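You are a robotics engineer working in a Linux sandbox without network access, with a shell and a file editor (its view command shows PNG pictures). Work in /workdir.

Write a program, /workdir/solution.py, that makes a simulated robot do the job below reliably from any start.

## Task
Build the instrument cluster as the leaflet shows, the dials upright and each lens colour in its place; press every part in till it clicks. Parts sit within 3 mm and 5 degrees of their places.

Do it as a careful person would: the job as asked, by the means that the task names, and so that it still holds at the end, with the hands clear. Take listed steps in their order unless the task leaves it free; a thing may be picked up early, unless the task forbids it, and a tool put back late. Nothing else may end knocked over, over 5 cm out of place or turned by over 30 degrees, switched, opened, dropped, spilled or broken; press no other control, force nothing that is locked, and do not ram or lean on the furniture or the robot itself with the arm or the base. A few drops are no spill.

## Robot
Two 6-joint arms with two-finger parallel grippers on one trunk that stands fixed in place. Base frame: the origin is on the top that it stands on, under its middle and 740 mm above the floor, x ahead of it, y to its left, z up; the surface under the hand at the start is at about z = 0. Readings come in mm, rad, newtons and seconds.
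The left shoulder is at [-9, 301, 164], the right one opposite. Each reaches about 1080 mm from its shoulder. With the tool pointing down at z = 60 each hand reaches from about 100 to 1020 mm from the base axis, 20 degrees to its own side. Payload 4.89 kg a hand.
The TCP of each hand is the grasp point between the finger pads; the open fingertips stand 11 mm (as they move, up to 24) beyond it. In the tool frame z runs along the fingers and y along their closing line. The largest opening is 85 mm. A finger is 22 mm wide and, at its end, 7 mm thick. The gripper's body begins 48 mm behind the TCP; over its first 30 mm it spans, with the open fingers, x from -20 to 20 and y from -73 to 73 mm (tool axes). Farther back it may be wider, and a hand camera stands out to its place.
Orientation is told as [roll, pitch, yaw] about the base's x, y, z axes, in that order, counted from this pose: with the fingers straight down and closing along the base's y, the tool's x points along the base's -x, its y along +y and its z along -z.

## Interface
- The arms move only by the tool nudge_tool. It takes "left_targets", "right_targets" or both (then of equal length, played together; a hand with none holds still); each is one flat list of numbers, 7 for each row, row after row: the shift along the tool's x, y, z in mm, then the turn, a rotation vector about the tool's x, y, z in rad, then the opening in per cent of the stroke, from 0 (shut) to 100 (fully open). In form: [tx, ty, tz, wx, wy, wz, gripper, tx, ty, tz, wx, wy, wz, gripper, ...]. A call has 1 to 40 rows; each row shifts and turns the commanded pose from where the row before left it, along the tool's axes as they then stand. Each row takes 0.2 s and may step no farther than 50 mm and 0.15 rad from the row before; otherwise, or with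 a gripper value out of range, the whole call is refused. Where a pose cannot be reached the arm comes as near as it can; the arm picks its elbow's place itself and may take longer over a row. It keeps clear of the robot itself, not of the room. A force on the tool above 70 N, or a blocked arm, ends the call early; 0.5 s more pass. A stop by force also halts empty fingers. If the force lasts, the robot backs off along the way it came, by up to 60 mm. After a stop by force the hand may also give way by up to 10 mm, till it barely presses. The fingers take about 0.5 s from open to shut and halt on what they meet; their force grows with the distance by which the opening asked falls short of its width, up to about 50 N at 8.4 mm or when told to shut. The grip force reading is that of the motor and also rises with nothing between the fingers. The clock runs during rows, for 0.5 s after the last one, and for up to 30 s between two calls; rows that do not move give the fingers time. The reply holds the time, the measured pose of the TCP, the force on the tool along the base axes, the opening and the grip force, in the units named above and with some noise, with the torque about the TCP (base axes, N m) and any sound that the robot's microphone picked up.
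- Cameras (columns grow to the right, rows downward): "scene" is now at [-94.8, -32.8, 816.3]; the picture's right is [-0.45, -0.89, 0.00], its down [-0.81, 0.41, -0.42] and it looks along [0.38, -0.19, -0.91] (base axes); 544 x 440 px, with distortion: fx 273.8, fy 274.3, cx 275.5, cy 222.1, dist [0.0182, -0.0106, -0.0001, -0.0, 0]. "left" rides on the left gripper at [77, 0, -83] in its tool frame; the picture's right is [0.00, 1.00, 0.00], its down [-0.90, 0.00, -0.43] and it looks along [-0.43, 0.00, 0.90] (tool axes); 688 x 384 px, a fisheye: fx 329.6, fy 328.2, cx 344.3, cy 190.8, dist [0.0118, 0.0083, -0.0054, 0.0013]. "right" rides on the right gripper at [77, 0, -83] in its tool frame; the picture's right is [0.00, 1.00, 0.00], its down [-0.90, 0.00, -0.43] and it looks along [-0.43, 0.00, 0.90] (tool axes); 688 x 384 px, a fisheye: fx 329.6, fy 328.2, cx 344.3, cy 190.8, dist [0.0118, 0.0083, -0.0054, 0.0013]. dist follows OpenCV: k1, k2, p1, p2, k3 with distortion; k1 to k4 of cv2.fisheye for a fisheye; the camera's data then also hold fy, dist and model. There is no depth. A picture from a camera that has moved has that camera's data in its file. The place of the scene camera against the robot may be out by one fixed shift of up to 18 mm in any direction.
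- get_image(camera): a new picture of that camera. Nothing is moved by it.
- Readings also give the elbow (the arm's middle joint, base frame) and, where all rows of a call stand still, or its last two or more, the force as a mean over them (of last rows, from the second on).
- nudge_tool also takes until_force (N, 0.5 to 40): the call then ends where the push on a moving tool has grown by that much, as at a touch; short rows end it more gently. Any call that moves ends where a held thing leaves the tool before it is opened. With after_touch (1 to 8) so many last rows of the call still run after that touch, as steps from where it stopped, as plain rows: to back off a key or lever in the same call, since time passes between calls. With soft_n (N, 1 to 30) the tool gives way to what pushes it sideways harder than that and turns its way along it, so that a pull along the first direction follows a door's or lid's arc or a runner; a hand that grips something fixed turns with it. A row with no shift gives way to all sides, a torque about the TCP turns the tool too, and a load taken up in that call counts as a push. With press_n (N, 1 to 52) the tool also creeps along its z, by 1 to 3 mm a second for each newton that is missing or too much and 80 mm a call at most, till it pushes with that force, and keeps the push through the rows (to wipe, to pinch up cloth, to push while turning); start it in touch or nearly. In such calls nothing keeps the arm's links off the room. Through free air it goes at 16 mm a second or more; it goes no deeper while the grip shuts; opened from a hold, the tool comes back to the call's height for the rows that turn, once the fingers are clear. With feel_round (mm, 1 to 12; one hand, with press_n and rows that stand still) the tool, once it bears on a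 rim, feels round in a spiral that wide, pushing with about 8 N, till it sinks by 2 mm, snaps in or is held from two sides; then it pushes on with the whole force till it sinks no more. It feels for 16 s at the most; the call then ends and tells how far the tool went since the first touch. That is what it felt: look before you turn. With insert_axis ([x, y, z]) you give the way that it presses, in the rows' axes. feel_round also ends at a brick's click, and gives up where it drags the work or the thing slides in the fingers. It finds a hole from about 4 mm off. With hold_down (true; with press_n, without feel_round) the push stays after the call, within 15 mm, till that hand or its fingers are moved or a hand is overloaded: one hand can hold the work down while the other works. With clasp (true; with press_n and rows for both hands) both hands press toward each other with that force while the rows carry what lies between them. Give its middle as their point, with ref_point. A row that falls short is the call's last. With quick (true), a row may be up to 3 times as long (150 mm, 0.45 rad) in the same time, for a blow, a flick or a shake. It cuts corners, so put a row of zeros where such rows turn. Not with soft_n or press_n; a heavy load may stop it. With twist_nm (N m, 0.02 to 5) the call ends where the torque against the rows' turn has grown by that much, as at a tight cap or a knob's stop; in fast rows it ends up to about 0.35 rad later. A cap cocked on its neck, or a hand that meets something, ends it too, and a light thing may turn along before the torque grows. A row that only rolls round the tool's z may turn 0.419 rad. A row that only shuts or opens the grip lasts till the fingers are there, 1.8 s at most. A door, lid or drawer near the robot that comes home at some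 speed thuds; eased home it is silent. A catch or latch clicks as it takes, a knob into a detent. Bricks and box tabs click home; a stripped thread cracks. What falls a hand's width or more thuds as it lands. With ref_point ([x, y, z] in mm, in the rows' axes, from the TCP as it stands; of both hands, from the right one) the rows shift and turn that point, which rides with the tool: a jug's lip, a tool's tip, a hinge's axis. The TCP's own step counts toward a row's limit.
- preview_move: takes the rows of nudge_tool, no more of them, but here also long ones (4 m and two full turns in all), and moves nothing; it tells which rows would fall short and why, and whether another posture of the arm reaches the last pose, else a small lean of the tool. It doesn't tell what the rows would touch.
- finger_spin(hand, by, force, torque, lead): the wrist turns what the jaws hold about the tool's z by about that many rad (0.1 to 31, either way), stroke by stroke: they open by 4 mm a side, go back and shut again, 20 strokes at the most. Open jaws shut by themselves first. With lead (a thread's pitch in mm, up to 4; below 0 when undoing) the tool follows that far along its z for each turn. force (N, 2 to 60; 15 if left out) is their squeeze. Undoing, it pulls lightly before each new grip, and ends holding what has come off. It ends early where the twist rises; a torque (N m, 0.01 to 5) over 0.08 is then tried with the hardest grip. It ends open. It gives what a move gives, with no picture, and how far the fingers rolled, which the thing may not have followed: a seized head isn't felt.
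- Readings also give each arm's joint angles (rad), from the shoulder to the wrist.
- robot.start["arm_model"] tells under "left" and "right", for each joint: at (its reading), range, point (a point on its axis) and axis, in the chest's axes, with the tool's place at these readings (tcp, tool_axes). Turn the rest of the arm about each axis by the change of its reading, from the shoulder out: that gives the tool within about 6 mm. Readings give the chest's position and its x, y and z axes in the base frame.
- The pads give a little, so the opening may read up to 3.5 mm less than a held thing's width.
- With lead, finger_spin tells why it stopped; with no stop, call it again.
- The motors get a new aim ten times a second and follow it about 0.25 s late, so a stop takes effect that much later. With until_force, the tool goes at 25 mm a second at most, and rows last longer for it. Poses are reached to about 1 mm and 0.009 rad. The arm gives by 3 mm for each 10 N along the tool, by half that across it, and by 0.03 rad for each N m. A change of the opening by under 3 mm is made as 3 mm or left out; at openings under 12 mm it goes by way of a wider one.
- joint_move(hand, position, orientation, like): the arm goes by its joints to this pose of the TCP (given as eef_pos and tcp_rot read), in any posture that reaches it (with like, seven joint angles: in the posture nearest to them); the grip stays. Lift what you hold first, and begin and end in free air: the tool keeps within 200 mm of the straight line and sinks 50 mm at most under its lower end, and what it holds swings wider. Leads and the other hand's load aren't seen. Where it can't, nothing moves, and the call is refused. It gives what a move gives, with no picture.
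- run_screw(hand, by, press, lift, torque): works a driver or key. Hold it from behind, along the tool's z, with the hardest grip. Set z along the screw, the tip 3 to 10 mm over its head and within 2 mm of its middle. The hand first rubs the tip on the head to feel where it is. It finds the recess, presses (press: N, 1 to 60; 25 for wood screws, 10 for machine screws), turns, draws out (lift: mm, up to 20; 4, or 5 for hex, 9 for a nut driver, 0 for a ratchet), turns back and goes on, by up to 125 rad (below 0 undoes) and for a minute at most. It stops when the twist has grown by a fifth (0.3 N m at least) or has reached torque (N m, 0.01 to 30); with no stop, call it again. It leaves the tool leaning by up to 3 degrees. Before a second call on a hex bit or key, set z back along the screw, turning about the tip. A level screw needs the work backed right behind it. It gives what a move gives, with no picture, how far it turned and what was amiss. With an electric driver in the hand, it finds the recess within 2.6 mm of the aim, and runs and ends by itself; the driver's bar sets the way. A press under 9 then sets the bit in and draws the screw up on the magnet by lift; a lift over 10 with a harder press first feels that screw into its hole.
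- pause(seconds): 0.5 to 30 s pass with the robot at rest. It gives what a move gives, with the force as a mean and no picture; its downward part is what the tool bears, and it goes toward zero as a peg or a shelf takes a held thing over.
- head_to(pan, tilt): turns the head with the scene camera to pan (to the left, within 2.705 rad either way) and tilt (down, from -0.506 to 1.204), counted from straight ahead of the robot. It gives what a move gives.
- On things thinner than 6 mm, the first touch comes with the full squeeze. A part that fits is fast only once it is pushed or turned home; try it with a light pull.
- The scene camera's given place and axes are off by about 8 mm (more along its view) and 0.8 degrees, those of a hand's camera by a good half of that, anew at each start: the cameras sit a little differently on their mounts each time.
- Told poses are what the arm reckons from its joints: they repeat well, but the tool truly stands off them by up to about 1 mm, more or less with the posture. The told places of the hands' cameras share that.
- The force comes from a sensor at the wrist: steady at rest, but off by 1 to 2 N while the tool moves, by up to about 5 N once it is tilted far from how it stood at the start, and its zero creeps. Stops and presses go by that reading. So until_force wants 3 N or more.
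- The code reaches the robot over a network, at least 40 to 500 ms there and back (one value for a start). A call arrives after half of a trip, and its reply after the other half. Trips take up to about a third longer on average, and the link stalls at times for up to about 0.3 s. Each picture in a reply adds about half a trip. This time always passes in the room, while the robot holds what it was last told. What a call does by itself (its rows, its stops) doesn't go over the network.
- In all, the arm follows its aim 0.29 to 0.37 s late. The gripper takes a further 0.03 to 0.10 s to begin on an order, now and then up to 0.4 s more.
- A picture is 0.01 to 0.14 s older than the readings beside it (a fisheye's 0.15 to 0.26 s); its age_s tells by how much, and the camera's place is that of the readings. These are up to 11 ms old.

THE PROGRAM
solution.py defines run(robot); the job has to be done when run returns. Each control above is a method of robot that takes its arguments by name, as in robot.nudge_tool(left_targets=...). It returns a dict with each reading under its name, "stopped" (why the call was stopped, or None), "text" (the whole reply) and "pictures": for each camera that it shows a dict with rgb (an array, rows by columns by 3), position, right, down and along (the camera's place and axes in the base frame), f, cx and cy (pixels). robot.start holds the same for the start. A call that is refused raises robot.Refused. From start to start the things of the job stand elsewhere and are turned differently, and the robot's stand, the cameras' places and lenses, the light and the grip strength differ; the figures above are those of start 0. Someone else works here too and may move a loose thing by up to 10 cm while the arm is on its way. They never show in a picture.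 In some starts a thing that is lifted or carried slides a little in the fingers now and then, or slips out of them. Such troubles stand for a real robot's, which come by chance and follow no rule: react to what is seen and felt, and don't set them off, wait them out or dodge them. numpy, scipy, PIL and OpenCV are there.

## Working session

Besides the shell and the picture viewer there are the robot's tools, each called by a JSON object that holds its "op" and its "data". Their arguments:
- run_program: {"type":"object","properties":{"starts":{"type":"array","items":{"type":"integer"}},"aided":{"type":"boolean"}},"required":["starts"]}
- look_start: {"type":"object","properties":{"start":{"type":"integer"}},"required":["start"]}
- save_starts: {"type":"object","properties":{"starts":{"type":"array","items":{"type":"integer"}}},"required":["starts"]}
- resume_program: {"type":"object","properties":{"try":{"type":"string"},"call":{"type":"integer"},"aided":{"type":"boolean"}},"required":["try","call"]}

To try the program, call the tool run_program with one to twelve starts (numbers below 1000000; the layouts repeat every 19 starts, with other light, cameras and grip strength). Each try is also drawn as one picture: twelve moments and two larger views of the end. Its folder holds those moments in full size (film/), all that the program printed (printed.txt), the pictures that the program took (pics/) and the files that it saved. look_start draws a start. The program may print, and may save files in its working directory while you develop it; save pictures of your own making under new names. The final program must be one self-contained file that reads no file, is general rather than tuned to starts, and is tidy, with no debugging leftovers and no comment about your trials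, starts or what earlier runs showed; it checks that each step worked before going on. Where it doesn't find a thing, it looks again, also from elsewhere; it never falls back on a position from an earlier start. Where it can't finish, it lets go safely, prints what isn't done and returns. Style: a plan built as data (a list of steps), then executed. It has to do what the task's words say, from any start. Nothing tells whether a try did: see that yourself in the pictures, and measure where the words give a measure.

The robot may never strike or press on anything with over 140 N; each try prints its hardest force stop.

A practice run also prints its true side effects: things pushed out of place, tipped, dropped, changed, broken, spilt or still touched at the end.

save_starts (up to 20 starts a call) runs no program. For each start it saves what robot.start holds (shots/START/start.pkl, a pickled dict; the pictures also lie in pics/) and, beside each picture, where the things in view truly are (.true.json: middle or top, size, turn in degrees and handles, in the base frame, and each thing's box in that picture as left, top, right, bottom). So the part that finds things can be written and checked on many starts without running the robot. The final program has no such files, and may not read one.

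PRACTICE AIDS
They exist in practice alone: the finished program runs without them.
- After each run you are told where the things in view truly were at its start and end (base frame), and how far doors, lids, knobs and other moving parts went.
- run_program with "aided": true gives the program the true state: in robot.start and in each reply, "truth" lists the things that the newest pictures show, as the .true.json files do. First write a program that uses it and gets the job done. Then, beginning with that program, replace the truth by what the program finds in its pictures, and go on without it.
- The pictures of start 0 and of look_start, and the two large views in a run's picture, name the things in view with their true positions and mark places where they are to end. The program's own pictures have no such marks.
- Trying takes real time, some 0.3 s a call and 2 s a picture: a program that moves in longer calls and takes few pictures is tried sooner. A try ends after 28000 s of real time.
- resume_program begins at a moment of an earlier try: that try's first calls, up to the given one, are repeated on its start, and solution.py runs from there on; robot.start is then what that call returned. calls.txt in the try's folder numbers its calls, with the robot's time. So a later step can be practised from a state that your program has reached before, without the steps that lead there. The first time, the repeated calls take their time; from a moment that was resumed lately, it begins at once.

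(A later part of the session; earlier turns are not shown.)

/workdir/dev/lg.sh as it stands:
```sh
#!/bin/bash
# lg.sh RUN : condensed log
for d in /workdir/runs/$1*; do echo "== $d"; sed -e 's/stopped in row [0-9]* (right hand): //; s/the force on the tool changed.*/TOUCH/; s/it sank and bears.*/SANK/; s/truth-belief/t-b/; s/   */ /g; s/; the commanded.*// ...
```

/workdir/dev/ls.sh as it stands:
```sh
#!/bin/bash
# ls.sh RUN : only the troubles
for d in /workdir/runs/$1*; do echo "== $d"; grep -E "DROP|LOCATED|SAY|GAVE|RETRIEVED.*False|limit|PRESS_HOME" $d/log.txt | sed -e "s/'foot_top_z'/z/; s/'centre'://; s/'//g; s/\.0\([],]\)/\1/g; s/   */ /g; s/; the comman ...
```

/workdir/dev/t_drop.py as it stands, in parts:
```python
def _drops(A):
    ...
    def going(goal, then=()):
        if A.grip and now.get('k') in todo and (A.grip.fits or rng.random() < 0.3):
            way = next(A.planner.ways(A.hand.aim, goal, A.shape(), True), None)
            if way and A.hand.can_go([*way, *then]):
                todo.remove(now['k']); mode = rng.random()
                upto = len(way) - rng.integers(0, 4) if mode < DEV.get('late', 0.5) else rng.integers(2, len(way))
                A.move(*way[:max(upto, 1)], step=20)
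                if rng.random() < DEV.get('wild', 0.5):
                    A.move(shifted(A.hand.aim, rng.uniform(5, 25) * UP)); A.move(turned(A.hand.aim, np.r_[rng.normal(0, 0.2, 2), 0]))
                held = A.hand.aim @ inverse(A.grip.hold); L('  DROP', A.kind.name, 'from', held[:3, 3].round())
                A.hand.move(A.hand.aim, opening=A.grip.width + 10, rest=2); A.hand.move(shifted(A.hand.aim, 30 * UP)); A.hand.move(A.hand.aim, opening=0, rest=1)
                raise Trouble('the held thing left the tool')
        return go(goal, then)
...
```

{"op": "run_program", "data": {"starts": [157,158,159,160,161,162,163,164], "aided": true}}

```text
start 157: the program ran to its end; ended at 1677 s after 882 calls; force stops 0; side effects: none; picture: runs/068_start157/film.png
truly, at the start (base frame, mm): warning bulb middle [414.0, -70.0, 6.0], turned 108.0 degrees; warning bulb middle [200.0, -293.0, 6.0], turned 103.0 degrees; warning bulb middle [244.0, -69.0, 6.0], turned -20.0 degrees; warning bulb middle [427.0, -136.0, 6.0], turned 33.0 degrees; warning bulb middle [195.0, -477.0, 6.0], turned -141.0 degrees; speedometer middle [221.0, -164.0, 13.0], turned -164.0 degrees; fuel gauge middle [257.0, -268.0, 13.0], turned 158.0 degrees; cluster cover middle [282.0, -522.0, 20.0], turned -92.0 degrees; large bezel middle [345.0, -162.0, 7.0], turned 82.0 degrees; small bezel middle [426.0, -242.0, 7.0], turned 54.0 degrees; orange lens middle [284.0, -170.0, 8.0], turned -77.0 degrees; green lens middle [379.0, -434.0, 8.0], turned -113.0 degrees; blue lens middle [155.0, -308.0, 8.0], turned 48.0 degrees; red lens middle [497.0, -506.0, 8.0], turned 18.0 degrees; orange lens middle [434.0, -432.0, 8.0], turned -36.0 degrees; clutch spring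 middle [285.0, -791.0, 12.0], turned -90.0 degrees
truly, at the end (base frame, mm): warning bulb middle [307.0, -369.0, 32.0], turned 59.0 degrees; warning bulb middle [307.0, -241.0, 32.0], turned -97.0 degrees; warning bulb middle [307.0, -337.0, 32.0], turned 58.0 degrees; warning bulb middle [307.0, -273.0, 32.0], turned 58.0 degrees; speedometer middle [356.0, -270.0, 29.0], turned -88.0 degrees; fuel gauge middle [356.0, -347.0, 29.0], turned -89.0 degrees; cluster cover middle [339.0, -305.0, 42.0], turned -90.0 degrees; large bezel middle [354.0, -270.0, 50.0], turned 22.0 degrees; small bezel middle [354.0, -347.0, 50.0], turned 41.0 degrees; orange lens middle [307.0, -241.0, 51.0], turned -47.0 degrees; green lens middle [307.0, -273.0, 51.0], turned -53.0 degrees; blue lens middle [307.0, -305.0, 51.0], turned 49.0 degrees; red lens middle [307.0, -337.0, 51.0], turned 33.0 degrees; orange lens middle [307.0, -369.0, 51.0], turned 98.0 degrees; leaflet middle [607.0, -258.0, 133.0], turned -90.0 degrees; friction plate middle [275.0, -685.0, 12.0], turned -90.0 degrees

start 158: the program ran to its end; ended at 2023 s after 1121 calls; force stops 0; side effects: none; picture: runs/068_start158/film.png
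truly, at the start (base frame, mm): warning bulb middle [319.0, -131.0, 6.0], turned -156.0 degrees; warning bulb middle [416.0, -217.0, 6.0], turned 112.0 degrees; warning bulb middle [190.0, -336.0, 6.0], turned -8.0 degrees; warning bulb middle [256.0, -336.0, 6.0], turned -100.0 degrees; warning bulb middle [340.0, -565.0, 6.0], turned -85.0 degrees; speedometer middle [128.0, -113.0, 13.0], turned 83.0 degrees; fuel gauge middle [468.0, -259.0, 13.0], turned -172.0 degrees; cluster cover middle [218.0, -553.0, 20.0], turned -45.0 degrees; large bezel middle [449.0, -355.0, 7.0], turned 160.0 degrees; small bezel middle [320.0, -189.0, 7.0], turned 13.0 degrees; orange lens middle [455.0, -525.0, 8.0], turned 30.0 degrees; green lens middle [396.0, -529.0, 8.0], turned 12.0 degrees; blue lens middle [463.0, -572.0, 8.0], turned -109.0 degrees; red lens middle [138.0, -309.0, 8.0], turned 129.0 degrees; orange lens middle [421.0, -613.0, 8.0], turned -105.0 degrees; clutch spring middle [337.0, -841.0, 12.0], turned -90.0 degrees
truly, at the end (base frame, mm): warning bulb middle [307.0, -419.0, 32.0], turned 60.0 degrees; warning bulb middle [307.0, -291.0, 32.0], turned -125.0 degrees; warning bulb middle [307.0, -387.0, 32.0], turned 59.0 degrees; warning bulb middle [307.0, -323.0, 32.0], turned 62.0 degrees; warning bulb middle [307.0, -355.0, 32.0], turned 59.0 degrees; speedometer middle [356.0, -320.0, 29.0], turned -88.0 degrees; fuel gauge middle [356.0, -397.0, 29.0], turned -88.0 degrees; cluster cover middle [339.0, -355.0, 42.0], turned -90.0 degrees; large bezel middle [354.0, -320.0, 50.0], turned -177.0 degrees; small bezel middle [354.0, -397.0, 50.0], turned -19.0 degrees; orange lens middle [307.0, -291.0, 51.0], turned 0.0 degrees; green lens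 middle [307.0, -323.0, 51.0], turned -59.0 degrees; blue lens middle [307.0, -355.0, 51.0], turned -124.0 degrees; red lens middle [307.0, -387.0, 51.0], turned 159.0 degrees; orange lens middle [307.0, -419.0, 51.0], turned -120.0 degrees; leaflet middle [616.0, -383.0, 133.0], turned -91.0 degrees

start 159: the program ran to its end; ended at 2028 s after 1110 calls; force stops 0; side effects: none; picture: runs/068_start159/film.png
truly, at the start (base frame, mm): warning bulb middle [254.0, -77.0, 6.0], turned -51.0 degrees; warning bulb middle [257.0, -347.0, 6.0], turned 150.0 degrees; warning bulb middle [307.0, -102.0, 6.0], turned 29.0 degrees; warning bulb middle [169.0, -329.0, 6.0], turned -93.0 degrees; warning bulb middle [195.0, -386.0, 6.0], turned -102.0 degrees; speedometer middle [125.0, -21.0, 13.0], turned -143.0 degrees; fuel gauge middle [444.0, -109.0, 13.0], turned -24.0 degrees; cluster cover middle [280.0, -462.0, 20.0], turned -91.0 degrees; large bezel middle [118.0, -232.0, 7.0], turned -43.0 degrees; small bezel middle [432.0, -221.0, 7.0], turned -81.0 degrees; orange lens middle [442.0, -425.0, 8.0], turned -49.0 degrees; green lens middle [153.0, -384.0, 8.0], turned -134.0 degrees; blue lens middle [461.0, -301.0, 8.0], turned 42.0 degrees; red lens middle [272.0, -220.0, 8.0], turned -39.0 degrees; orange lens middle [429.0, -375.0, 8.0], turned 27.0 degrees; clutch spring middle [285.0, -741.0, 12.0], turned -90.0 degrees
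truly, at the end (base frame, mm): warning bulb middle [307.0, -223.0, 32.0], turned 59.0 degrees; warning bulb middle [307.0, -287.0, 32.0], turned 60.0 degrees; warning bulb middle [307.0, -319.0, 32.0], turned 61.0 degrees; warning bulb middle [307.0, -191.0, 32.0], turned 76.0 degrees; warning bulb middle [307.0, -255.0, 32.0], turned 60.0 degrees; speedometer middle [356.0, -220.0, 29.0], turned -88.0 degrees; fuel gauge middle [356.0, -297.0, 29.0], turned -91.0 degrees; cluster cover middle [339.0, -255.0, 42.0], turned -90.0 degrees; large bezel middle [354.0, -220.0, 50.0], turned -145.0 degrees; small bezel middle [354.0, -297.0, 50.0], turned -95.0 degrees; orange lens middle [307.0, -191.0, 51.0], turned -94.0 degrees; green lens middle [307.0, -223.0, 51.0], turned 177.0 degrees; blue lens middle [307.0, -255.0, 51.0], turned 102.0 degrees; red lens middle [307.0, -287.0, 51.0], turned 159.0 degrees; orange lens middle [307.0, -319.0, 51.0], turned -17.0 degrees; leaflet middle [608.0, -210.0, 133.0], turned -92.0 degrees

start 160: the program ran to its end; ended at 1649 s after 996 calls; force stops 0; side effects: none; picture: runs/068_start160/film.png
truly, at the start (base frame, mm): warning bulb middle [132.0, -281.0, 6.0], turned -135.0 degrees; warning bulb middle [450.0, -268.0, 6.0], turned -133.0 degrees; warning bulb middle [250.0, -333.0, 6.0], turned 77.0 degrees; warning bulb middle [329.0, -65.0, 6.0], turned -62.0 degrees; warning bulb middle [179.0, -308.0, 6.0], turned 164.0 degrees; speedometer middle [210.0, -85.0, 13.0], turned -179.0 degrees; fuel gauge middle [440.0, 12.0, 13.0], turned 13.0 degrees; cluster cover middle [211.0, -462.0, 20.0], turned -125.0 degrees; large bezel middle [110.0, -19.0, 7.0], turned 40.0 degrees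; small bezel middle [414.0, -86.0, 7.0], turned 152.0 degrees; orange lens middle [153.0, -223.0, 8.0], turned -123.0 degrees; green lens middle [443.0, -379.0, 8.0], turned 109.0 degrees; blue lens middle [252.0, -229.0, 8.0], turned -13.0 degrees; red lens middle [383.0, -494.0, 8.0], turned -39.0 degrees; orange lens middle [422.0, -438.0, 8.0], turned 14.0 degrees; clutch spring middle [337.0, -741.0, 12.0], turned -90.0 degrees
truly, at the end (base frame, mm): warning bulb middle [307.0, -255.0, 32.0], turned 59.0 degrees; warning bulb middle [307.0, -287.0, 32.0], turned 60.0 degrees; warning bulb middle [307.0, -191.0, 32.0], turned 175.0 degrees; warning bulb middle [307.0, -223.0, 32.0], turned 59.0 degrees; warning bulb middle [307.0, -319.0, 32.0], turned 59.0 degrees; speedometer middle [356.0, -220.0, 29.0], turned -89.0 degrees; fuel gauge middle [356.0, -297.0, 29.0], turned -90.0 degrees; cluster cover middle [339.0, -255.0, 42.0], turned -90.0 degrees; large bezel middle [354.0, -220.0, 50.0], turned -111.0 degrees; small bezel middle [354.0, -297.0, 50.0], turned 124.0 degrees; orange lens middle [307.0, -319.0, 51.0], turned 126.0 degrees; green lens middle [307.0, -223.0, 51.0], turned 140.0 degrees; blue lens middle [307.0, -255.0, 51.0], turned 47.0 degrees; red lens middle [307.0, -287.0, 51.0], turned -14.0 degrees; orange lens middle [307.0, -191.0, 51.0], turned -16.0 degrees; leaflet middle [599.0, -245.0, 133.0], turned -90.0 degrees

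start 161: the program crashed; ended at 1491 s after 748 calls; force stops 0; side effects: none; picture: runs/068_start161/film.png
truly, at the start (base frame, mm): warning bulb middle [185.0, -194.0, 6.0], turned 46.0 degrees; warning bulb middle [400.0, 0.0, 6.0], turned 134.0 degrees; warning bulb middle [149.0, 13.0, 6.0], turned 3.0 degrees; speedometer middle [266.0, -82.0, 13.0], turned 173.0 degrees; fuel gauge middle [229.0, 63.0, 13.0], turned -147.0 degrees; cluster cover middle [231.0, -456.0, 20.0], turned 18.0 degrees; large bezel middle [466.0, -149.0, 7.0], turned 25.0 degrees; small bezel middle [163.0, -130.0, 7.0], turned -9.0 degrees; orange lens middle [480.0, -387.0, 8.0], turned 8.0 degrees; green lens middle [263.0, -348.0, 8.0], turned -143.0 degrees; blue lens middle [433.0, -216.0, 8.0], turned -178.0 degrees; red lens middle [442.0, -261.0, 8.0], turned -61.0 degrees; orange lens middle [379.0, -96.0, 8.0], turned 19.0 degrees; leaflet middle [625.0, -283.0, 133.0], turned -92.0 degrees; footrest nut middle [313.0, 85.0, 7.0], turned -90.0 degrees; footrest washer middle [398.0, 195.0, 12.0], turned -90.0 degrees
truly, at the end (base frame, mm): warning bulb middle [398.0, -206.0, 6.0], turned -18.0 degrees; warning bulb middle [307.0, -223.0, 32.0], turned 60.0 degrees; speedometer middle [266.0, -82.0, 13.0], turned 173.0 degrees; fuel gauge middle [229.0, 63.0, 13.0], turned -147.0 degrees; cluster cover middle [291.0, -475.0, 20.0], turned 18.0 degrees; large bezel middle [466.0, -149.0, 7.0], turned 25.0 degrees; small bezel middle [163.0, -130.0, 7.0], turned -9.0 degrees; orange lens middle [480.0, -387.0, 8.0], turned 8.0 degrees; green lens middle [263.0, -348.0, 8.0], turned -143.0 degrees; blue lens middle [433.0, -216.0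, 8.0], turned -178.0 degrees; red lens middle [442.0, -261.0, 8.0], turned -61.0 degrees; orange lens middle [379.0, -96.0, 8.0], turned 19.0 degrees; footrest washer middle [398.0, 195.0, 12.0], turned -90.0 degrees; oversize nut middle [313.0, 205.0, 8.0], turned -50.0 degrees; undersize nut middle [313.0, 145.0, 7.0], turned -70.0 degrees; leaflet middle [607.0, 335.0, 133.0], turned -90.0 degrees
Traceback (most recent call last):
  File "solution.py", line 2119, in run
    try: main(A)
         ~~~~^^^
  File "solution.py", line 2142, in main
    plain_run(A.robot)
    ~~~~~~~~~^^^^^^^^^
  File "solution.py", line 2025, in run
    assembler.carry_out(next(step for step in PLAN if step not in assembler.done))
    ~~~~~~~~~~~~~~~~~~~^^^^^^^^^^^^^^^^^^^^^^^^^^^^^^^^^^^^^^^^^^^^^^^^^^^^^^^^^^^
  File "solution.py", line 2152, in carrying
    try: carry_out(step)
         ~~~~~~~~~^^^^^^
  File "solution.py", line 2075, in g
    r = f(*a, **k)
  File "solution.py", line 1996, in carry_out
    self.press_again()
    ~~~~~~~~~~~~~~~~^^
  File "solution.py", line 1980, in press_again
    if not self.press_home(self.done[step], was_home=True):
           ~~~~~~~~~~~~~~~^^^^^^^^^^^^^^^^^^^^^^^^^^^^^^^^
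  File "solution.py", line 2075, in g
    r = f(*a, **k)
  File "solution.py", line 1839, in press_home
    self.move(self.hand.aim, opening=part.kind.top[2], rest=1)
                                     ~~~~~~~~~~~~~^^^
TypeError: 'NoneType' object is not subscriptable

start 162: the program ran to its end; ended at 1671 s after 960 calls; force stops 0; side effects: none; picture: runs/068_start162/film.png
truly, at the start (base frame, mm): warning bulb middle [223.0, -116.0, 6.0], turned 9.0 degrees; warning bulb middle [167.0, -381.0, 6.0], turned -146.0 degrees; warning bulb middle [137.0, -262.0, 6.0], turned -123.0 degrees; warning bulb middle [338.0, -433.0, 6.0], turned 74.0 degrees; warning bulb middle [454.0, -268.0, 6.0], turned -67.0 degrees; speedometer middle [75.0, -157.0, 13.0], turned -16.0 degrees; fuel gauge middle [407.0, 26.0, 13.0], turned 37.0 degrees; cluster cover middle [217.0, -497.0, 20.0], turned -7.0 degrees; large bezel middle [405.0, -76.0, 7.0], turned -32.0 degrees; small bezel middle [462.0, -182.0, 7.0], turned 20.0 degrees; orange lens middle [439.0, -322.0, 8.0], turned -83.0 degrees; green lens middle [157.0, -335.0, 8.0], turned 144.0 degrees; blue lens middle [390.0, -449.0, 8.0], turned 49.0 degrees; red lens middle [382.0, -511.0, 8.0], turned 33.0 degrees; orange lens middle [261.0, -347.0, 8.0], turned -31.0 degrees; leaflet middle [613.0, -224.0, 133.0], turned -88.0 degrees
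truly, at the end (base frame, mm): warning bulb middle [307.0, -223.0, 32.0], turned 59.0 degrees; warning bulb middle [307.0, -191.0, 32.0], turned -28.0 degrees; warning bulb middle [307.0, -255.0, 32.0], turned 59.0 degrees; warning bulb middle [307.0, -287.0, 32.0], turned 58.0 degrees; warning bulb middle [307.0, -319.0, 32.0], turned 59.0 degrees; speedometer middle [356.0, -220.0, 29.0], turned -89.0 degrees; fuel gauge middle [356.0, -297.0, 29.0], turned -90.0 degrees; cluster cover middle [339.0, -255.0, 42.0], turned -90.0 degrees; large bezel middle [354.0, -220.0, 50.0], turned -49.0 degrees; small bezel middle [354.0, -297.0, 50.0], turned 7.0 degrees; orange lens middle [307.0, -191.0, 51.0], turned -23.0 degrees; green lens middle [307.0, -223.0, 51.0], turned -86.0 degrees; blue lens middle [307.0, -255.0, 51.0], turned 140.0 degrees; red lens middle [307.0, -287.0, 51.0], turned 79.0 degrees; orange lens middle [307.0, -319.0, 51.0], turned 8.0 degrees; leaflet middle [613.0, -224.0, 133.0], turned -88.0 degrees

start 163: the program ran to its end; ended at 1500 s after 861 calls; force stops 0; side effects: none; picture: runs/068_start163/film.png
truly, at the start (base frame, mm): warning bulb middle [471.0, -220.0, 6.0], turned -57.0 degrees; warning bulb middle [292.0, 40.0, 6.0], turned 74.0 degrees; warning bulb middle [194.0, -18.0, 6.0], turned 161.0 degrees; warning bulb middle [136.0, 7.0, 6.0], turned -112.0 degrees; warning bulb middle [487.0, -329.0, 6.0], turned -162.0 degrees; speedometer middle [121.0, -102.0, 13.0], turned 123.0 degrees; fuel gauge middle [431.0, -44.0, 13.0], turned -157.0 degrees; cluster cover middle [281.0, -453.0, 20.0], turned 172.0 degrees; large bezel middle [264.0, -66.0, 7.0], turned -70.0 degrees; small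 bezel middle [418.0, -154.0, 7.0], turned -31.0 degrees; orange lens middle [294.0, -130.0, 8.0], turned 91.0 degrees; green lens middle [441.0, -321.0, 8.0], turned -67.0 degrees; blue lens middle [262.0, -193.0, 8.0], turned 179.0 degrees; red lens middle [271.0, -310.0, 8.0], turned -90.0 degrees; orange lens middle [410.0, -447.0, 8.0], turned -55.0 degrees; leaflet middle [622.0, -305.0, 133.0], turned -89.0 degrees
truly, at the end (base frame, mm): warning bulb middle [307.0, -287.0, 32.0], turned 60.0 degrees; warning bulb middle [307.0, -255.0, 32.0], turned 172.0 degrees; warning bulb middle [307.0, -191.0, 32.0], turned 38.0 degrees; warning bulb middle [307.0, -223.0, 32.0], turned 61.0 degrees; warning bulb middle [307.0, -319.0, 32.0], turned 61.0 degrees; speedometer middle [356.0, -220.0, 29.0], turned -89.0 degrees; fuel gauge middle [356.0, -297.0, 29.0], turned -89.0 degrees; cluster cover middle [339.0, -255.0, 42.0], turned -90.0 degrees; large bezel middle [354.0, -220.0, 50.0], turned -99.0 degrees; small bezel middle [354.0, -297.0, 50.0], turned -49.0 degrees; orange lens middle [307.0, -191.0, 51.0], turned -58.0 degrees; green lens middle [307.0, -223.0, 51.0], turned -54.0 degrees; blue lens middle [307.0, -255.0, 51.0], turned -121.0 degrees; red lens middle [307.0, -287.0, 51.0], turned -75.0 degrees; orange lens middle [307.0, -319.0, 51.0], turned -84.0 degrees; leaflet middle [622.0, -305.0, 133.0], turned -89.0 degrees

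start 164: the program crashed; ended at 1383 s after 820 calls; force stops 0; side effects: none; picture: runs/068_start164/film.png
truly, at the start (base frame, mm): warning bulb middle [419.0, -279.0, 6.0], turned 51.0 degrees; warning bulb middle [367.0, -298.0, 6.0], turned 165.0 degrees; warning bulb middle [310.0, -22.0, 6.0], turned -65.0 degrees; warning bulb middle [206.0, -249.0, 6.0], turned -153.0 degrees; warning bulb middle [429.0, -94.0, 6.0], turned 19.0 degrees; speedometer middle [106.0, 25.0, 13.0], turned 146.0 degrees; fuel gauge middle [67.0, -290.0, 13.0], turned -77.0 degrees; cluster cover middle [223.0, -415.0, 20.0], turned -92.0 degrees; large bezel middle [243.0, -47.0, 7.0], turned -73.0 degrees; small bezel middle [376.0, 108.0, 7.0], turned 109.0 degrees; orange lens middle [418.0, -51.0, 8.0], turned -120.0 degrees; green lens middle [365.0, -198.0, 8.0], turned -30.0 degrees; blue lens middle [341.0, -372.0, 8.0], turned -98.0 degrees; red lens middle [235.0, -303.0, 8.0], turned -91.0 degrees; orange lens middle [379.0, -415.0, 8.0], turned -42.0 degrees; leaflet middle [580.0, -223.0, 133.0], turned -89.0 degrees
truly, at the end (base frame, mm): warning bulb middle [257.0, -205.0, 32.0], turned 59.0 degrees; warning bulb middle [257.0, -173.0, 32.0], turned -14.0 degrees; warning bulb middle [257.0, -269.0, 32.0], turned 58.0 degrees; warning bulb middle [294.0, -255.0, 22.0], turned 7.0 degrees; warning bulb middle [257.0, -237.0, 32.0], turned 59.0 degrees; speedometer middle [106.0, 25.0, 13.0], turned 146.0 degrees; fuel gauge middle [67.0, -290.0, 13.0], turned -77.0 degrees; cluster cover middle [223.0, -415.0, 20.0], turned -92.0 degrees; large bezel middle [243.0, -47.0, 7.0], turned -73.0 degrees; small bezel middle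 [376.0, 108.0, 7.0], turned 109.0 degrees; orange lens middle [418.0, -51.0, 8.0], turned -120.0 degrees; green lens middle [365.0, -198.0, 8.0], turned -30.0 degrees; blue lens middle [341.0, -372.0, 8.0], turned -98.0 degrees; red lens middle [235.0, -303.0, 8.0], turned -91.0 degrees; orange lens middle [379.0, -415.0, 8.0], turned -42.0 degrees; footrest washer middle [348.0, 245.0, 12.0], turned -90.0 degrees
Traceback (most recent call last):
  File "solution.py", line 2119, in run
    try: main(A)
         ~~~~^^^
  File "solution.py", line 2142, in main
    plain_run(A.robot)
    ~~~~~~~~~^^^^^^^^^
  File "solution.py", line 2025, in run
    assembler.carry_out(next(step for step in PLAN if step not in assembler.done))
    ~~~~~~~~~~~~~~~~~~~^^^^^^^^^^^^^^^^^^^^^^^^^^^^^^^^^^^^^^^^^^^^^^^^^^^^^^^^^^^
  File "solution.py", line 2152, in carrying
    try: carry_out(step)
         ~~~~~~~~~^^^^^^
  File "solution.py", line 2075, in g
    r = f(*a, **k)
  File "solution.py", line 1996, in carry_out
    self.press_again()
    ~~~~~~~~~~~~~~~~^^
  File "solution.py", line 1980, in press_again
    if not self.press_home(self.done[step], was_home=True):
           ~~~~~~~~~~~~~~~^^^^^^^^^^^^^^^^^^^^^^^^^^^^^^^^
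  File "solution.py", line 2075, in g
    r = f(*a, **k)
  File "solution.py", line 1839, in press_home
    self.move(self.hand.aim, opening=part.kind.top[2], rest=1)
                                     ~~~~~~~~~~~~~^^^
TypeError: 'NoneType' object is not subscriptable
```

```bash
cd /workdir; dev/ls.sh 068 | sed 's/the held thing left the tool/LEFT/' | grep -v "LEFT$" | grep -v RETRIEVED | cut -c1-165
```

```text
== /workdir/runs/068_start157
 142 289 DROP bulb from [ 382. -439. 59.]
 145 294   LEFT.
 239 448 LOCATED bulb [ 389.4 -451.2 6.9] axis [ 0.35 -0.94 0.04] tilt 0 score 3.6 TRUE { [389, -451, 6], yaw: -158, tilt: 90, z: [-1, 14]}
 453 875 PRESS_HOME cover True
 465 897 DROP large bezel from [ 354. -270. 77.]
 468 902   LEFT.
 576 1100 LOCATED large bezel [ 354.7 -269.8 52.1] axis [0. 0. 1.] tilt 0 score 1.1 TRUE { [354, -270, 51], yaw: 22, tilt: 0, z: [44, 58]}
 588 1123 PRESS_HOME large bezel True
 706 1352 DROP orange lens from [ 409. -419. 34.]
 709 1356   LEFT.
 787 1491 LOCATED orange lens [ 444. -399.1 6.9] axis [ 0. 0. -1.] tilt 180 score 4.9 TRUE { [444, -399, 8], yaw: -87, tilt: 180, z: [0, 16]}
 824 1566 LOCATED orange lens [ 438.1 -405.5 10.9] axis [ 0.04 1. -0.04] tilt 92 score 3.1 TRUE { [438, -405, 11], yaw: 179, tilt: 90, z: [-3, 25]}
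 857 1627 LOCATED orange lens [ 399.5 -461.4 8.1] axis [-0.08 -0.04 1. ] tilt 0 score 4.4 TRUE { [400, -462, 8], yaw: 128, tilt: 0, z: [0, 16]}
 882 1677 SAY calls 882 clock 1677.0
== /workdir/runs/068_start158
 201 384 DROP bulb from [ 313. -328. 50.]
 204 388   LEFT.
 305 550 LOCATED bulb [ 266.8 -298.4 7.1] axis [-0.15 -0.99 0.04] tilt 0 score 2.4 TRUE { [267, -298, 6], yaw: -10, tilt: 90, z: [-2, 14]}
 369 671 DROP bulb from [ 233. -179. 27.]
 372 675   LEFT.
 470 832 LOCATED bulb [ 246.8 -205.6 7.6] axis [ 0.11 0.99 -0.12] tilt 0 score 3.6 TRUE { [247, -206, 6], yaw: 172, tilt: 90, z: [-1, 13]}
 600 1071 LOCATED speedometer [ 138.7 -116.1 12.6] axis [0. 0. 1.] tilt 0 score 2.8 TRUE { [137, -116, 13], yaw: 76, tilt: 0, z: [0, 26]}
 636 1143 DROP fuel gauge from [ 393. -362. 56.]
 639 1147   LEFT.
 737 1308 LOCATED fuel gauge [ 426.7 -310.8 12.5] axis [0. 0. 1.] tilt 0 score 3.5 TRUE { [426, -313, 13], yaw: 167, tilt: 0, z: [0, 26]}
 875 1567 LOCATED cover [ 331.9 -547.6 26. ] axis [-0.82 -0.57 -0.04] tilt 0 score 7.4 TRUE { [331, -548, 25], yaw: 125, tilt: 4, z: [-1, 51]}
 914 1641 LOCATED cover [ 399.4 -140.6 20.8] axis [0.87 0.5 0. ] tilt 0 score 5.8 TRUE { [401, -139, 20], yaw: -60, tilt: 0, z: [0, 40]}
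1121 2023 SAY calls 1121 clock 2023.0
== /workdir/runs/068_start159
 357 651 DROP bulb from [243. -70. 34.]
 360 656   LEFT.
 479 860 LOCATED bulb [249.9 -75.5 6.9] axis [ 0.95 -0.31 0.04] tilt 0 score 3.1 TRUE { [249, -76, 6], yaw: -107, tilt: 90, z: [-1, 14]}
 559 1027 DROP cover from [ 339. -255. 60.]
 562 1031   LEFT.
 665 1204 LOCATED cover [ 341.4 -244.8 46.7] axis [ 1. 0.03 -0.04] tilt 0 score 3.8 TRUE { [342, -245, 45], yaw: -88, tilt: 3, z: [21, 69]}
 709 1287 LOCATED cover [279.4 -80.6 20.9] axis [0. 1. 0.02] tilt 0 score 6.5 TRUE { [280, -79, 20], yaw: 0, tilt: 0, z: [0, 40]}
 866 1566 DROP red lens from [ 299. -275. 76.]
 869 1570   LEFT.
 952 1714 LOCATED red lens [ 320.1 -254.6 56.9] axis [ 0.04 0.04 -1. ] tilt 177 score 4.8 TRUE { [319, -255, 56], yaw: -12, tilt: 180, z: [48, 65]}
 991 1794 LOCATED red lens [ 460. -216.6 11. ] axis [ 0.04 -1. 0.04] tilt 88 score 2.5 TRUE { [460, -217, 11], yaw: -179, tilt: 90, z: [-1, 23]}
1035 1877 LOCATED red lens [ 460.2 -138.6 8.3] axis [-0.08 -0.04 1. ] tilt 0 score 4.1 TRUE { [460, -139, 8], yaw: 174, tilt: 0, z: [0, 16]}
1110 2028 SAY calls 1110 clock 2028.0
== /workdir/runs/068_start160
 275 483   the hand cannot get at it.
 491 828 DROP large bezel from [110. -17. 20.]
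 494 833   LEFT.
 568 955 LOCATED large bezel [107. -23.8 8.1] axis [0. 0. 1.] tilt 0 score 2.3 TRUE { [107, -24, 7], yaw: 38, tilt: 0, z: [0, 14]}
 664 1111 DROP red lens from [ 324. -307. 75.]
 667 1115   LEFT.
 750 1240 LOCATED red lens [ 307.2 -319.9 55.1] axis [-0.04 -0.29 -0.96] tilt 163 score 4.4 TRUE { [307, -320, 55], yaw: -41, tilt: 163, z: [43, 67]}
 792 1312 LOCATED red lens [ 433.8 -360.7 11.1] axis [0.04 1. 0.04] tilt 88 score 3.1 TRUE { [434, -361, 11], yaw: 179, tilt: 90, z: [0, 22]}
 832 1379 LOCATED red lens [ 439.1 -158.6 8.3] axis [-0.04 0.04 1. ] tilt 0 score 4.1 TRUE { [439, -159, 8], yaw: 1, tilt: 0, z: [0, 16]}
 900 1500 DROP orange lens from [ 307. -319. 75.]
 903 1504   LEFT.
 986 1632 LOCATED orange lens [ 307.6 -318.8 53. ] axis [-0.03 -0.04 1. ] tilt 0 score 5.5 TRUE { [307, -319, 53], yaw: 126, tilt: 0, z: [44, 61]}
 994 1646 PRESS_HOME orange lens True
 996 1649 SAY calls 996 clock 1648.9
== /workdir/runs/068_start161
 127 264 DROP bulb from [ 388. -208. 50.]
 130 269   LEFT.
 218 418 LOCATED bulb [ 188.3 -338.5 6.8] axis [0.81 0.59 0.04] tilt 0 score 3.5 TRUE { [188, -339, 6], yaw: 37, tilt: 90, z: [0, 12]}
 249 489   the fingers came down on something.
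 303 609   the fingers came down on something.
 335 678 DROP bulb from [ 424. -406. 27.]
 338 683   LEFT.
 436 855 LOCATED bulb [ 455.6 -380.9 6.8] axis [-0.83 -0.55 0. ] tilt 0 score 2.4 TRUE { [456, -381, 6], yaw: 123, tilt: 90, z: [-2, 15]}
 543 1064   the hand cannot get at it.
 586 1169   it is never where it was seen.
 625 1218   the hand cannot get at it.
 668 1336   it is never where it was seen.
 723 1414   the hand cannot get at it.
 725 1437   the hand cannot get at it.
 744 1476   the hand cannot get at it.
 746 1488   the hand cannot get at it.
 748 1491 GAVE UP the bulb would not go into socket 1
 748 1491 SAY calls 748 clock 1491.0
== /workdir/runs/068_start162
 273 514 DROP fuel gauge from [426. -71. 33.]
 276 518   LEFT.
 370 666 LOCATED fuel gauge [436. -71.3 22. ] axis [0.49 0.11 0.86] tilt 30 score 3.3 TRUE { [435, -70, 22], yaw: 1, tilt: 31, z: [-3, 47]}
 403 723 LOCATED fuel gauge [440.8 18.5 13. ] axis [0. 0. 1.] tilt 0 score 3.1 TRUE { [441, 20, 13], yaw: 20, tilt: 0, z: [0, 26]}
 554 998 DROP green lens from [ 307. -223. 58.]
 557 1002   LEFT.
 640 1134 LOCATED green lens [ 307.2 -223. 53.5] axis [-0.04 -0.04 1. ] tilt 0 score 4.7 TRUE { [307, -223, 53], yaw: -86, tilt: 0, z: [44, 61]}
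 653 1155 PRESS_HOME green lens True
 685 1206 DROP orange lens from [ 265. -358. 42.]
 688 1210   LEFT.
 765 1324 LOCATED orange lens [ 270.4 -288.3 7.3] axis [0. 0. 1.] tilt 0 score 2.2 TRUE { [270, -289, 8], yaw: 52, tilt: 180, z: [0, 16]}
 832 1455   it does not enter.
 861 1496 LOCATED orange lens [ 400. -420.7 7.3] axis [ 0. 0. -1.] tilt 180 score 4.1 TRUE { [400, -421, 8], yaw: 51, tilt: 180, z: [0, 16]}
 899 1562 LOCATED orange lens [ 466.4 -461.4 10.9] axis [-0.15 -0.99 0.04] tilt 88 score 2.8 TRUE { [466, -462, 11], yaw: -5, tilt: 90, z: [-3, 25]}
 938 1629 LOCATED orange lens [ 400.7 -499.1 7.9] axis [-0.04 0. 1. ] tilt 0 score 4.3 TRUE { [401, -499, 8], yaw: 38, tilt: 0, z: [0, 16]}
 960 1671 SAY calls 960 clock 1671.3
== /workdir/runs/068_start163
 155 291 DROP bulb from [305. 10. 21.]
 158 295   LEFT.
 256 445 LOCATED bulb [327. 58. 7.] axis [-0.86 -0.51 0.04] tilt 0 score 3.3 TRUE { [328, 58, 6], yaw: 120, tilt: 90, z: [-2, 14]}
 264 461   the fingers came down on something.
 366 662 DROP bulb from [ 280. -150. 51.]
 369 666   LEFT.
 468 822 LOCATED bulb [214.3 -64.3 7.1] axis [0.96 0.27 0. ] tilt 0 score 1.9 TRUE { [214, -64, 6], yaw: -74, tilt: 90, z: [-2, 15]}
 615 1091 PRESS_HOME cover True
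 664 1174 DROP green lens from [ 306. -223. 75.]
 667 1178   LEFT.
 750 1310 LOCATED green lens [ 306.5 -222.5 52.8] axis [-0.04 -0.04 1. ] tilt 0 score 4.3 TRUE { [307, -223, 53], yaw: -54, tilt: 0, z: [44, 61]}
 762 1330 PRESS_HOME green lens True
 861 1500 SAY calls 861 clock 1499.7
== /workdir/runs/068_start164
 242 437 DROP bulb from [ 301. -275. 62.]
 245 442   LEFT.
 376 637 LOCATED bulb [ 294.6 -255. 22.6] axis [-0.11 0.99 0.04] tilt 0 score 0.7 TRUE { [294, -255, 22], yaw: 7, tilt: 90, z: [14, 31]}
 383 660   the fingers came down on something.
 556 930   it is not to be found.
 637 1078   it is never where it was seen.
 692 1149   the hand cannot get at it.
 718 1216   the hand cannot get at it.
 798 1349   it is never where it was seen.
 800 1352   the hand cannot get at it.
 818 1379   the hand cannot get at it.
 820 1382 GAVE UP the bulb would not go into socket 1
 820 1382 SAY calls 820 clock 1382.4
```

```bash
cd /workdir; dev/lg.sh 068_start161 | sed -n '/DROP/,$p' | grep -v -E "previews\)|release|down miss|lowered|SANK|TOUCH" | cut -c1-170; echo; dev/lg.sh 068_start164 | sed -n '/DROP/,$p' | grep -v -E "previews\)|release|down miss|lowered|SANK" | cut -c1-170
```

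```text
 127 264 DROP bulb from [ 388. -208. 50.]
 130 269 SAY The bulb for socket 4: the held thing left the tool.
 132 271 LOCATE bulb cpu 42
 132 271 SEARCH bulb
 205 380 preview: right hand would fall short: row 12, 13, 15 (row 12: the arm would meet the robot's body; short by 12.0 mm and 0.105 rad; no clear
 206 380 preview: right hand would fall short: row 12, 13, 15 (row 12: the arm would meet the robot's body; short by 12.0 mm and 0.105 rad; no clear
 218 418 LOCATED bulb [ 188.3 -338.5 6.8] axis [0.81 0.59 0.04] tilt 0 score 3.5 TRUE {'centre': [188.0, -339.0, 6.0], 'yaw': 37.0, 'tilt': 90, 'foot_top_z': [0.0, 12.0]}
 218 418 RETRIEVED bulb False
 222 431 take at [ 189 -338 1] az-143 lean-0.38 w12 fit0 edge1 room4.5 free37 score 0.91
 227 440 gripped 12.0
 245 480 take at [ 400 -419 1] az-120 lean1.05 w12 fit1 edge0 room5.0 free40 score 0.93
 249 489 SAY The bulb for socket 4: the fingers came down on something.
 256 504 take at [ 186 -193 1] az45 lean0.00 w12 fit0 edge0 room3.0 free40 score 0.74
 261 514 gripped 12.0
 277 541 take at [300 0 1] az30 lean1.05 w12 fit1 edge0 room5.0 free40 score 0.97
 282 549 gripped 12.0
 289 582 {'press_n': 42, 'feel_round': 4} [ 315.2 -271.4 53.4] F [-3. 15. 7.] w 12.0 [] 
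 290 585 {'press_n': 52} [ 315.2 -271.4 47.5] F [-13. 12. 51.] w 12.0 ['heard: snap'] 
 294 591 STEP bulb socket 3
 298 599 take at [ 400 -419 1] az-119 lean1.05 w12 fit1 edge0 room5.0 free40 score 0.92
 303 609 SAY The bulb for socket 3: the fingers came down on something.
 309 620 take at [ 400 -419 1] az-30 lean0.00 w24 fit0 edge0 room5.0 free40 score 0.97
 314 629 gripped 24.0
 328 665 take at [ 440 -459 1] az-269 lean1.05 w12 fit1 edge0 room5.0 free33 score 0.89
 333 673 gripped 12.0
 335 678 DROP bulb from [ 424. -406. 27.]
 338 683 SAY The bulb for socket 3: the held thing left the tool.
 340 685 LOCATE bulb cpu 76
 340 685 SEARCH bulb
 436 855 LOCATED bulb [ 455.6 -380.9 6.8] axis [-0.83 -0.55 0. ] tilt 0 score 2.4 TRUE {'centre': [456.0, -381.0, 6.0], 'yaw': 123.0, 'tilt': 90, 'foot_top_z': [-2.0, 15.
 436 855 RETRIEVED bulb False
 440 870 take at [ 456 -381 1] az35 lean0.00 w12 fit0 edge1 room5.0 free40 score 0.92
 445 878 gripped 12.5
 457 902 take at [ 460 -320 1] az-121 lean1.05 w12 fit1 edge0 room5.0 free40 score 0.93
 462 912 gripped 12.0
 472 937 STEP bulb socket 2
 477 951 take at [149 13 1] az-176 lean0.00 w12 fit0 edge0 room5.0 free40 score 0.96
 482 960 gripped 12.0
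 493 982 take at [140 21 1] az-31 lean1.05 w12 fit1 edge0 room5.0 free40 score 0.86
 498 992 gripped 12.0
 506 1015 STEP bulb socket 1
 506 1015 SURVEY
 543 1064 SAY The bulb for socket 1: the hand cannot get at it.
 586 1169 SAY The bulb for socket 1: it is never where it was seen.
 588 1172 SURVEY
 625 1218 SAY The bulb for socket 1: the hand cannot get at it.
 668 1336 SAY The bulb for socket 1: it is never where it was seen.
 686 1364 SURVEY
 723 1414 SAY The bulb for socket 1: the hand cannot get at it.
 725 1437 SAY The bulb for socket 1: the hand cannot get at it.
 744 1476 SAY The bulb for socket 1: the hand cannot get at it.
 746 1488 SAY The bulb for socket 1: the hand cannot get at it.
 748 1491 GAVE UP the bulb would not go into socket 1
 748 1491 STEP speedometer the left well
 748 1491 SAY calls 748 clock 1491.0 cpu 212

 242 437 DROP bulb from [ 301. -275. 62.]
 245 442 SAY The bulb for socket 1: the held thing left the tool.
 247 443 LOCATE bulb cpu 50
 247 443 SEARCH bulb
 324 562 preview: right hand would fall short: row 10 (row 10: the arm would meet the robot's body; short by 7.0 mm and 0.0 rad; no clear posture re
 325 562 preview: right hand would fall short: row 10 (row 10: the arm would meet the robot's body; short by 7.0 mm and 0.0 rad; no clear posture re
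 376 637 LOCATED bulb [ 294.6 -255. 22.6] axis [-0.11 0.99 0.04] tilt 0 score 0.7 TRUE {'centre': [294.0, -255.0, 22.0], 'yaw': 7.0, 'tilt': 90, 'foot_top_z': [14.0, 31.0
 378 652 rescue at [ 295 -255 17] az-263 lean0.60 w10 fit0 edge1 room0.4 free40
 382 659 {'until_force': 5} [ 295.3 -257.2 47.8] F [-1. 1. 2.] w 24.4 [] TOUCH
 383 660 SAY The bulb for socket 1: the fingers came down on something.
 385 662 LOCATE bulb cpu 80
 414 712 SEARCH bulb
 491 834 preview: right hand would fall short: row 17, 18, 19, 20 (row 17: the arm would meet the robot's body; short by 7.0 mm and 0.035 rad; no cl
 492 834 preview: right hand would fall short: row 27, 28, 29, 30, 31 (row 27: the arm would meet the robot's body; short by 29.0 mm and 0.0 rad; no
 556 930 SAY The bulb for socket 1: it is not to be found.
 591 997 SURVEY
 637 1078 SAY The bulb for socket 1: it is never where it was seen.
 655 1106 SURVEY
 692 1149 SAY The bulb for socket 1: the hand cannot get at it.
 718 1216 SAY The bulb for socket 1: the hand cannot get at it.
 752 1269 SURVEY
 798 1349 SAY The bulb for socket 1: it is never where it was seen.
 800 1352 SAY The bulb for socket 1: the hand cannot get at it.
 818 1379 SAY The bulb for socket 1: the hand cannot get at it.
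 820 1382 GAVE UP the bulb would not go into socket 1
 820 1382 STEP speedometer the left well
 820 1382 SAY calls 820 clock 1382.4 cpu 206
```

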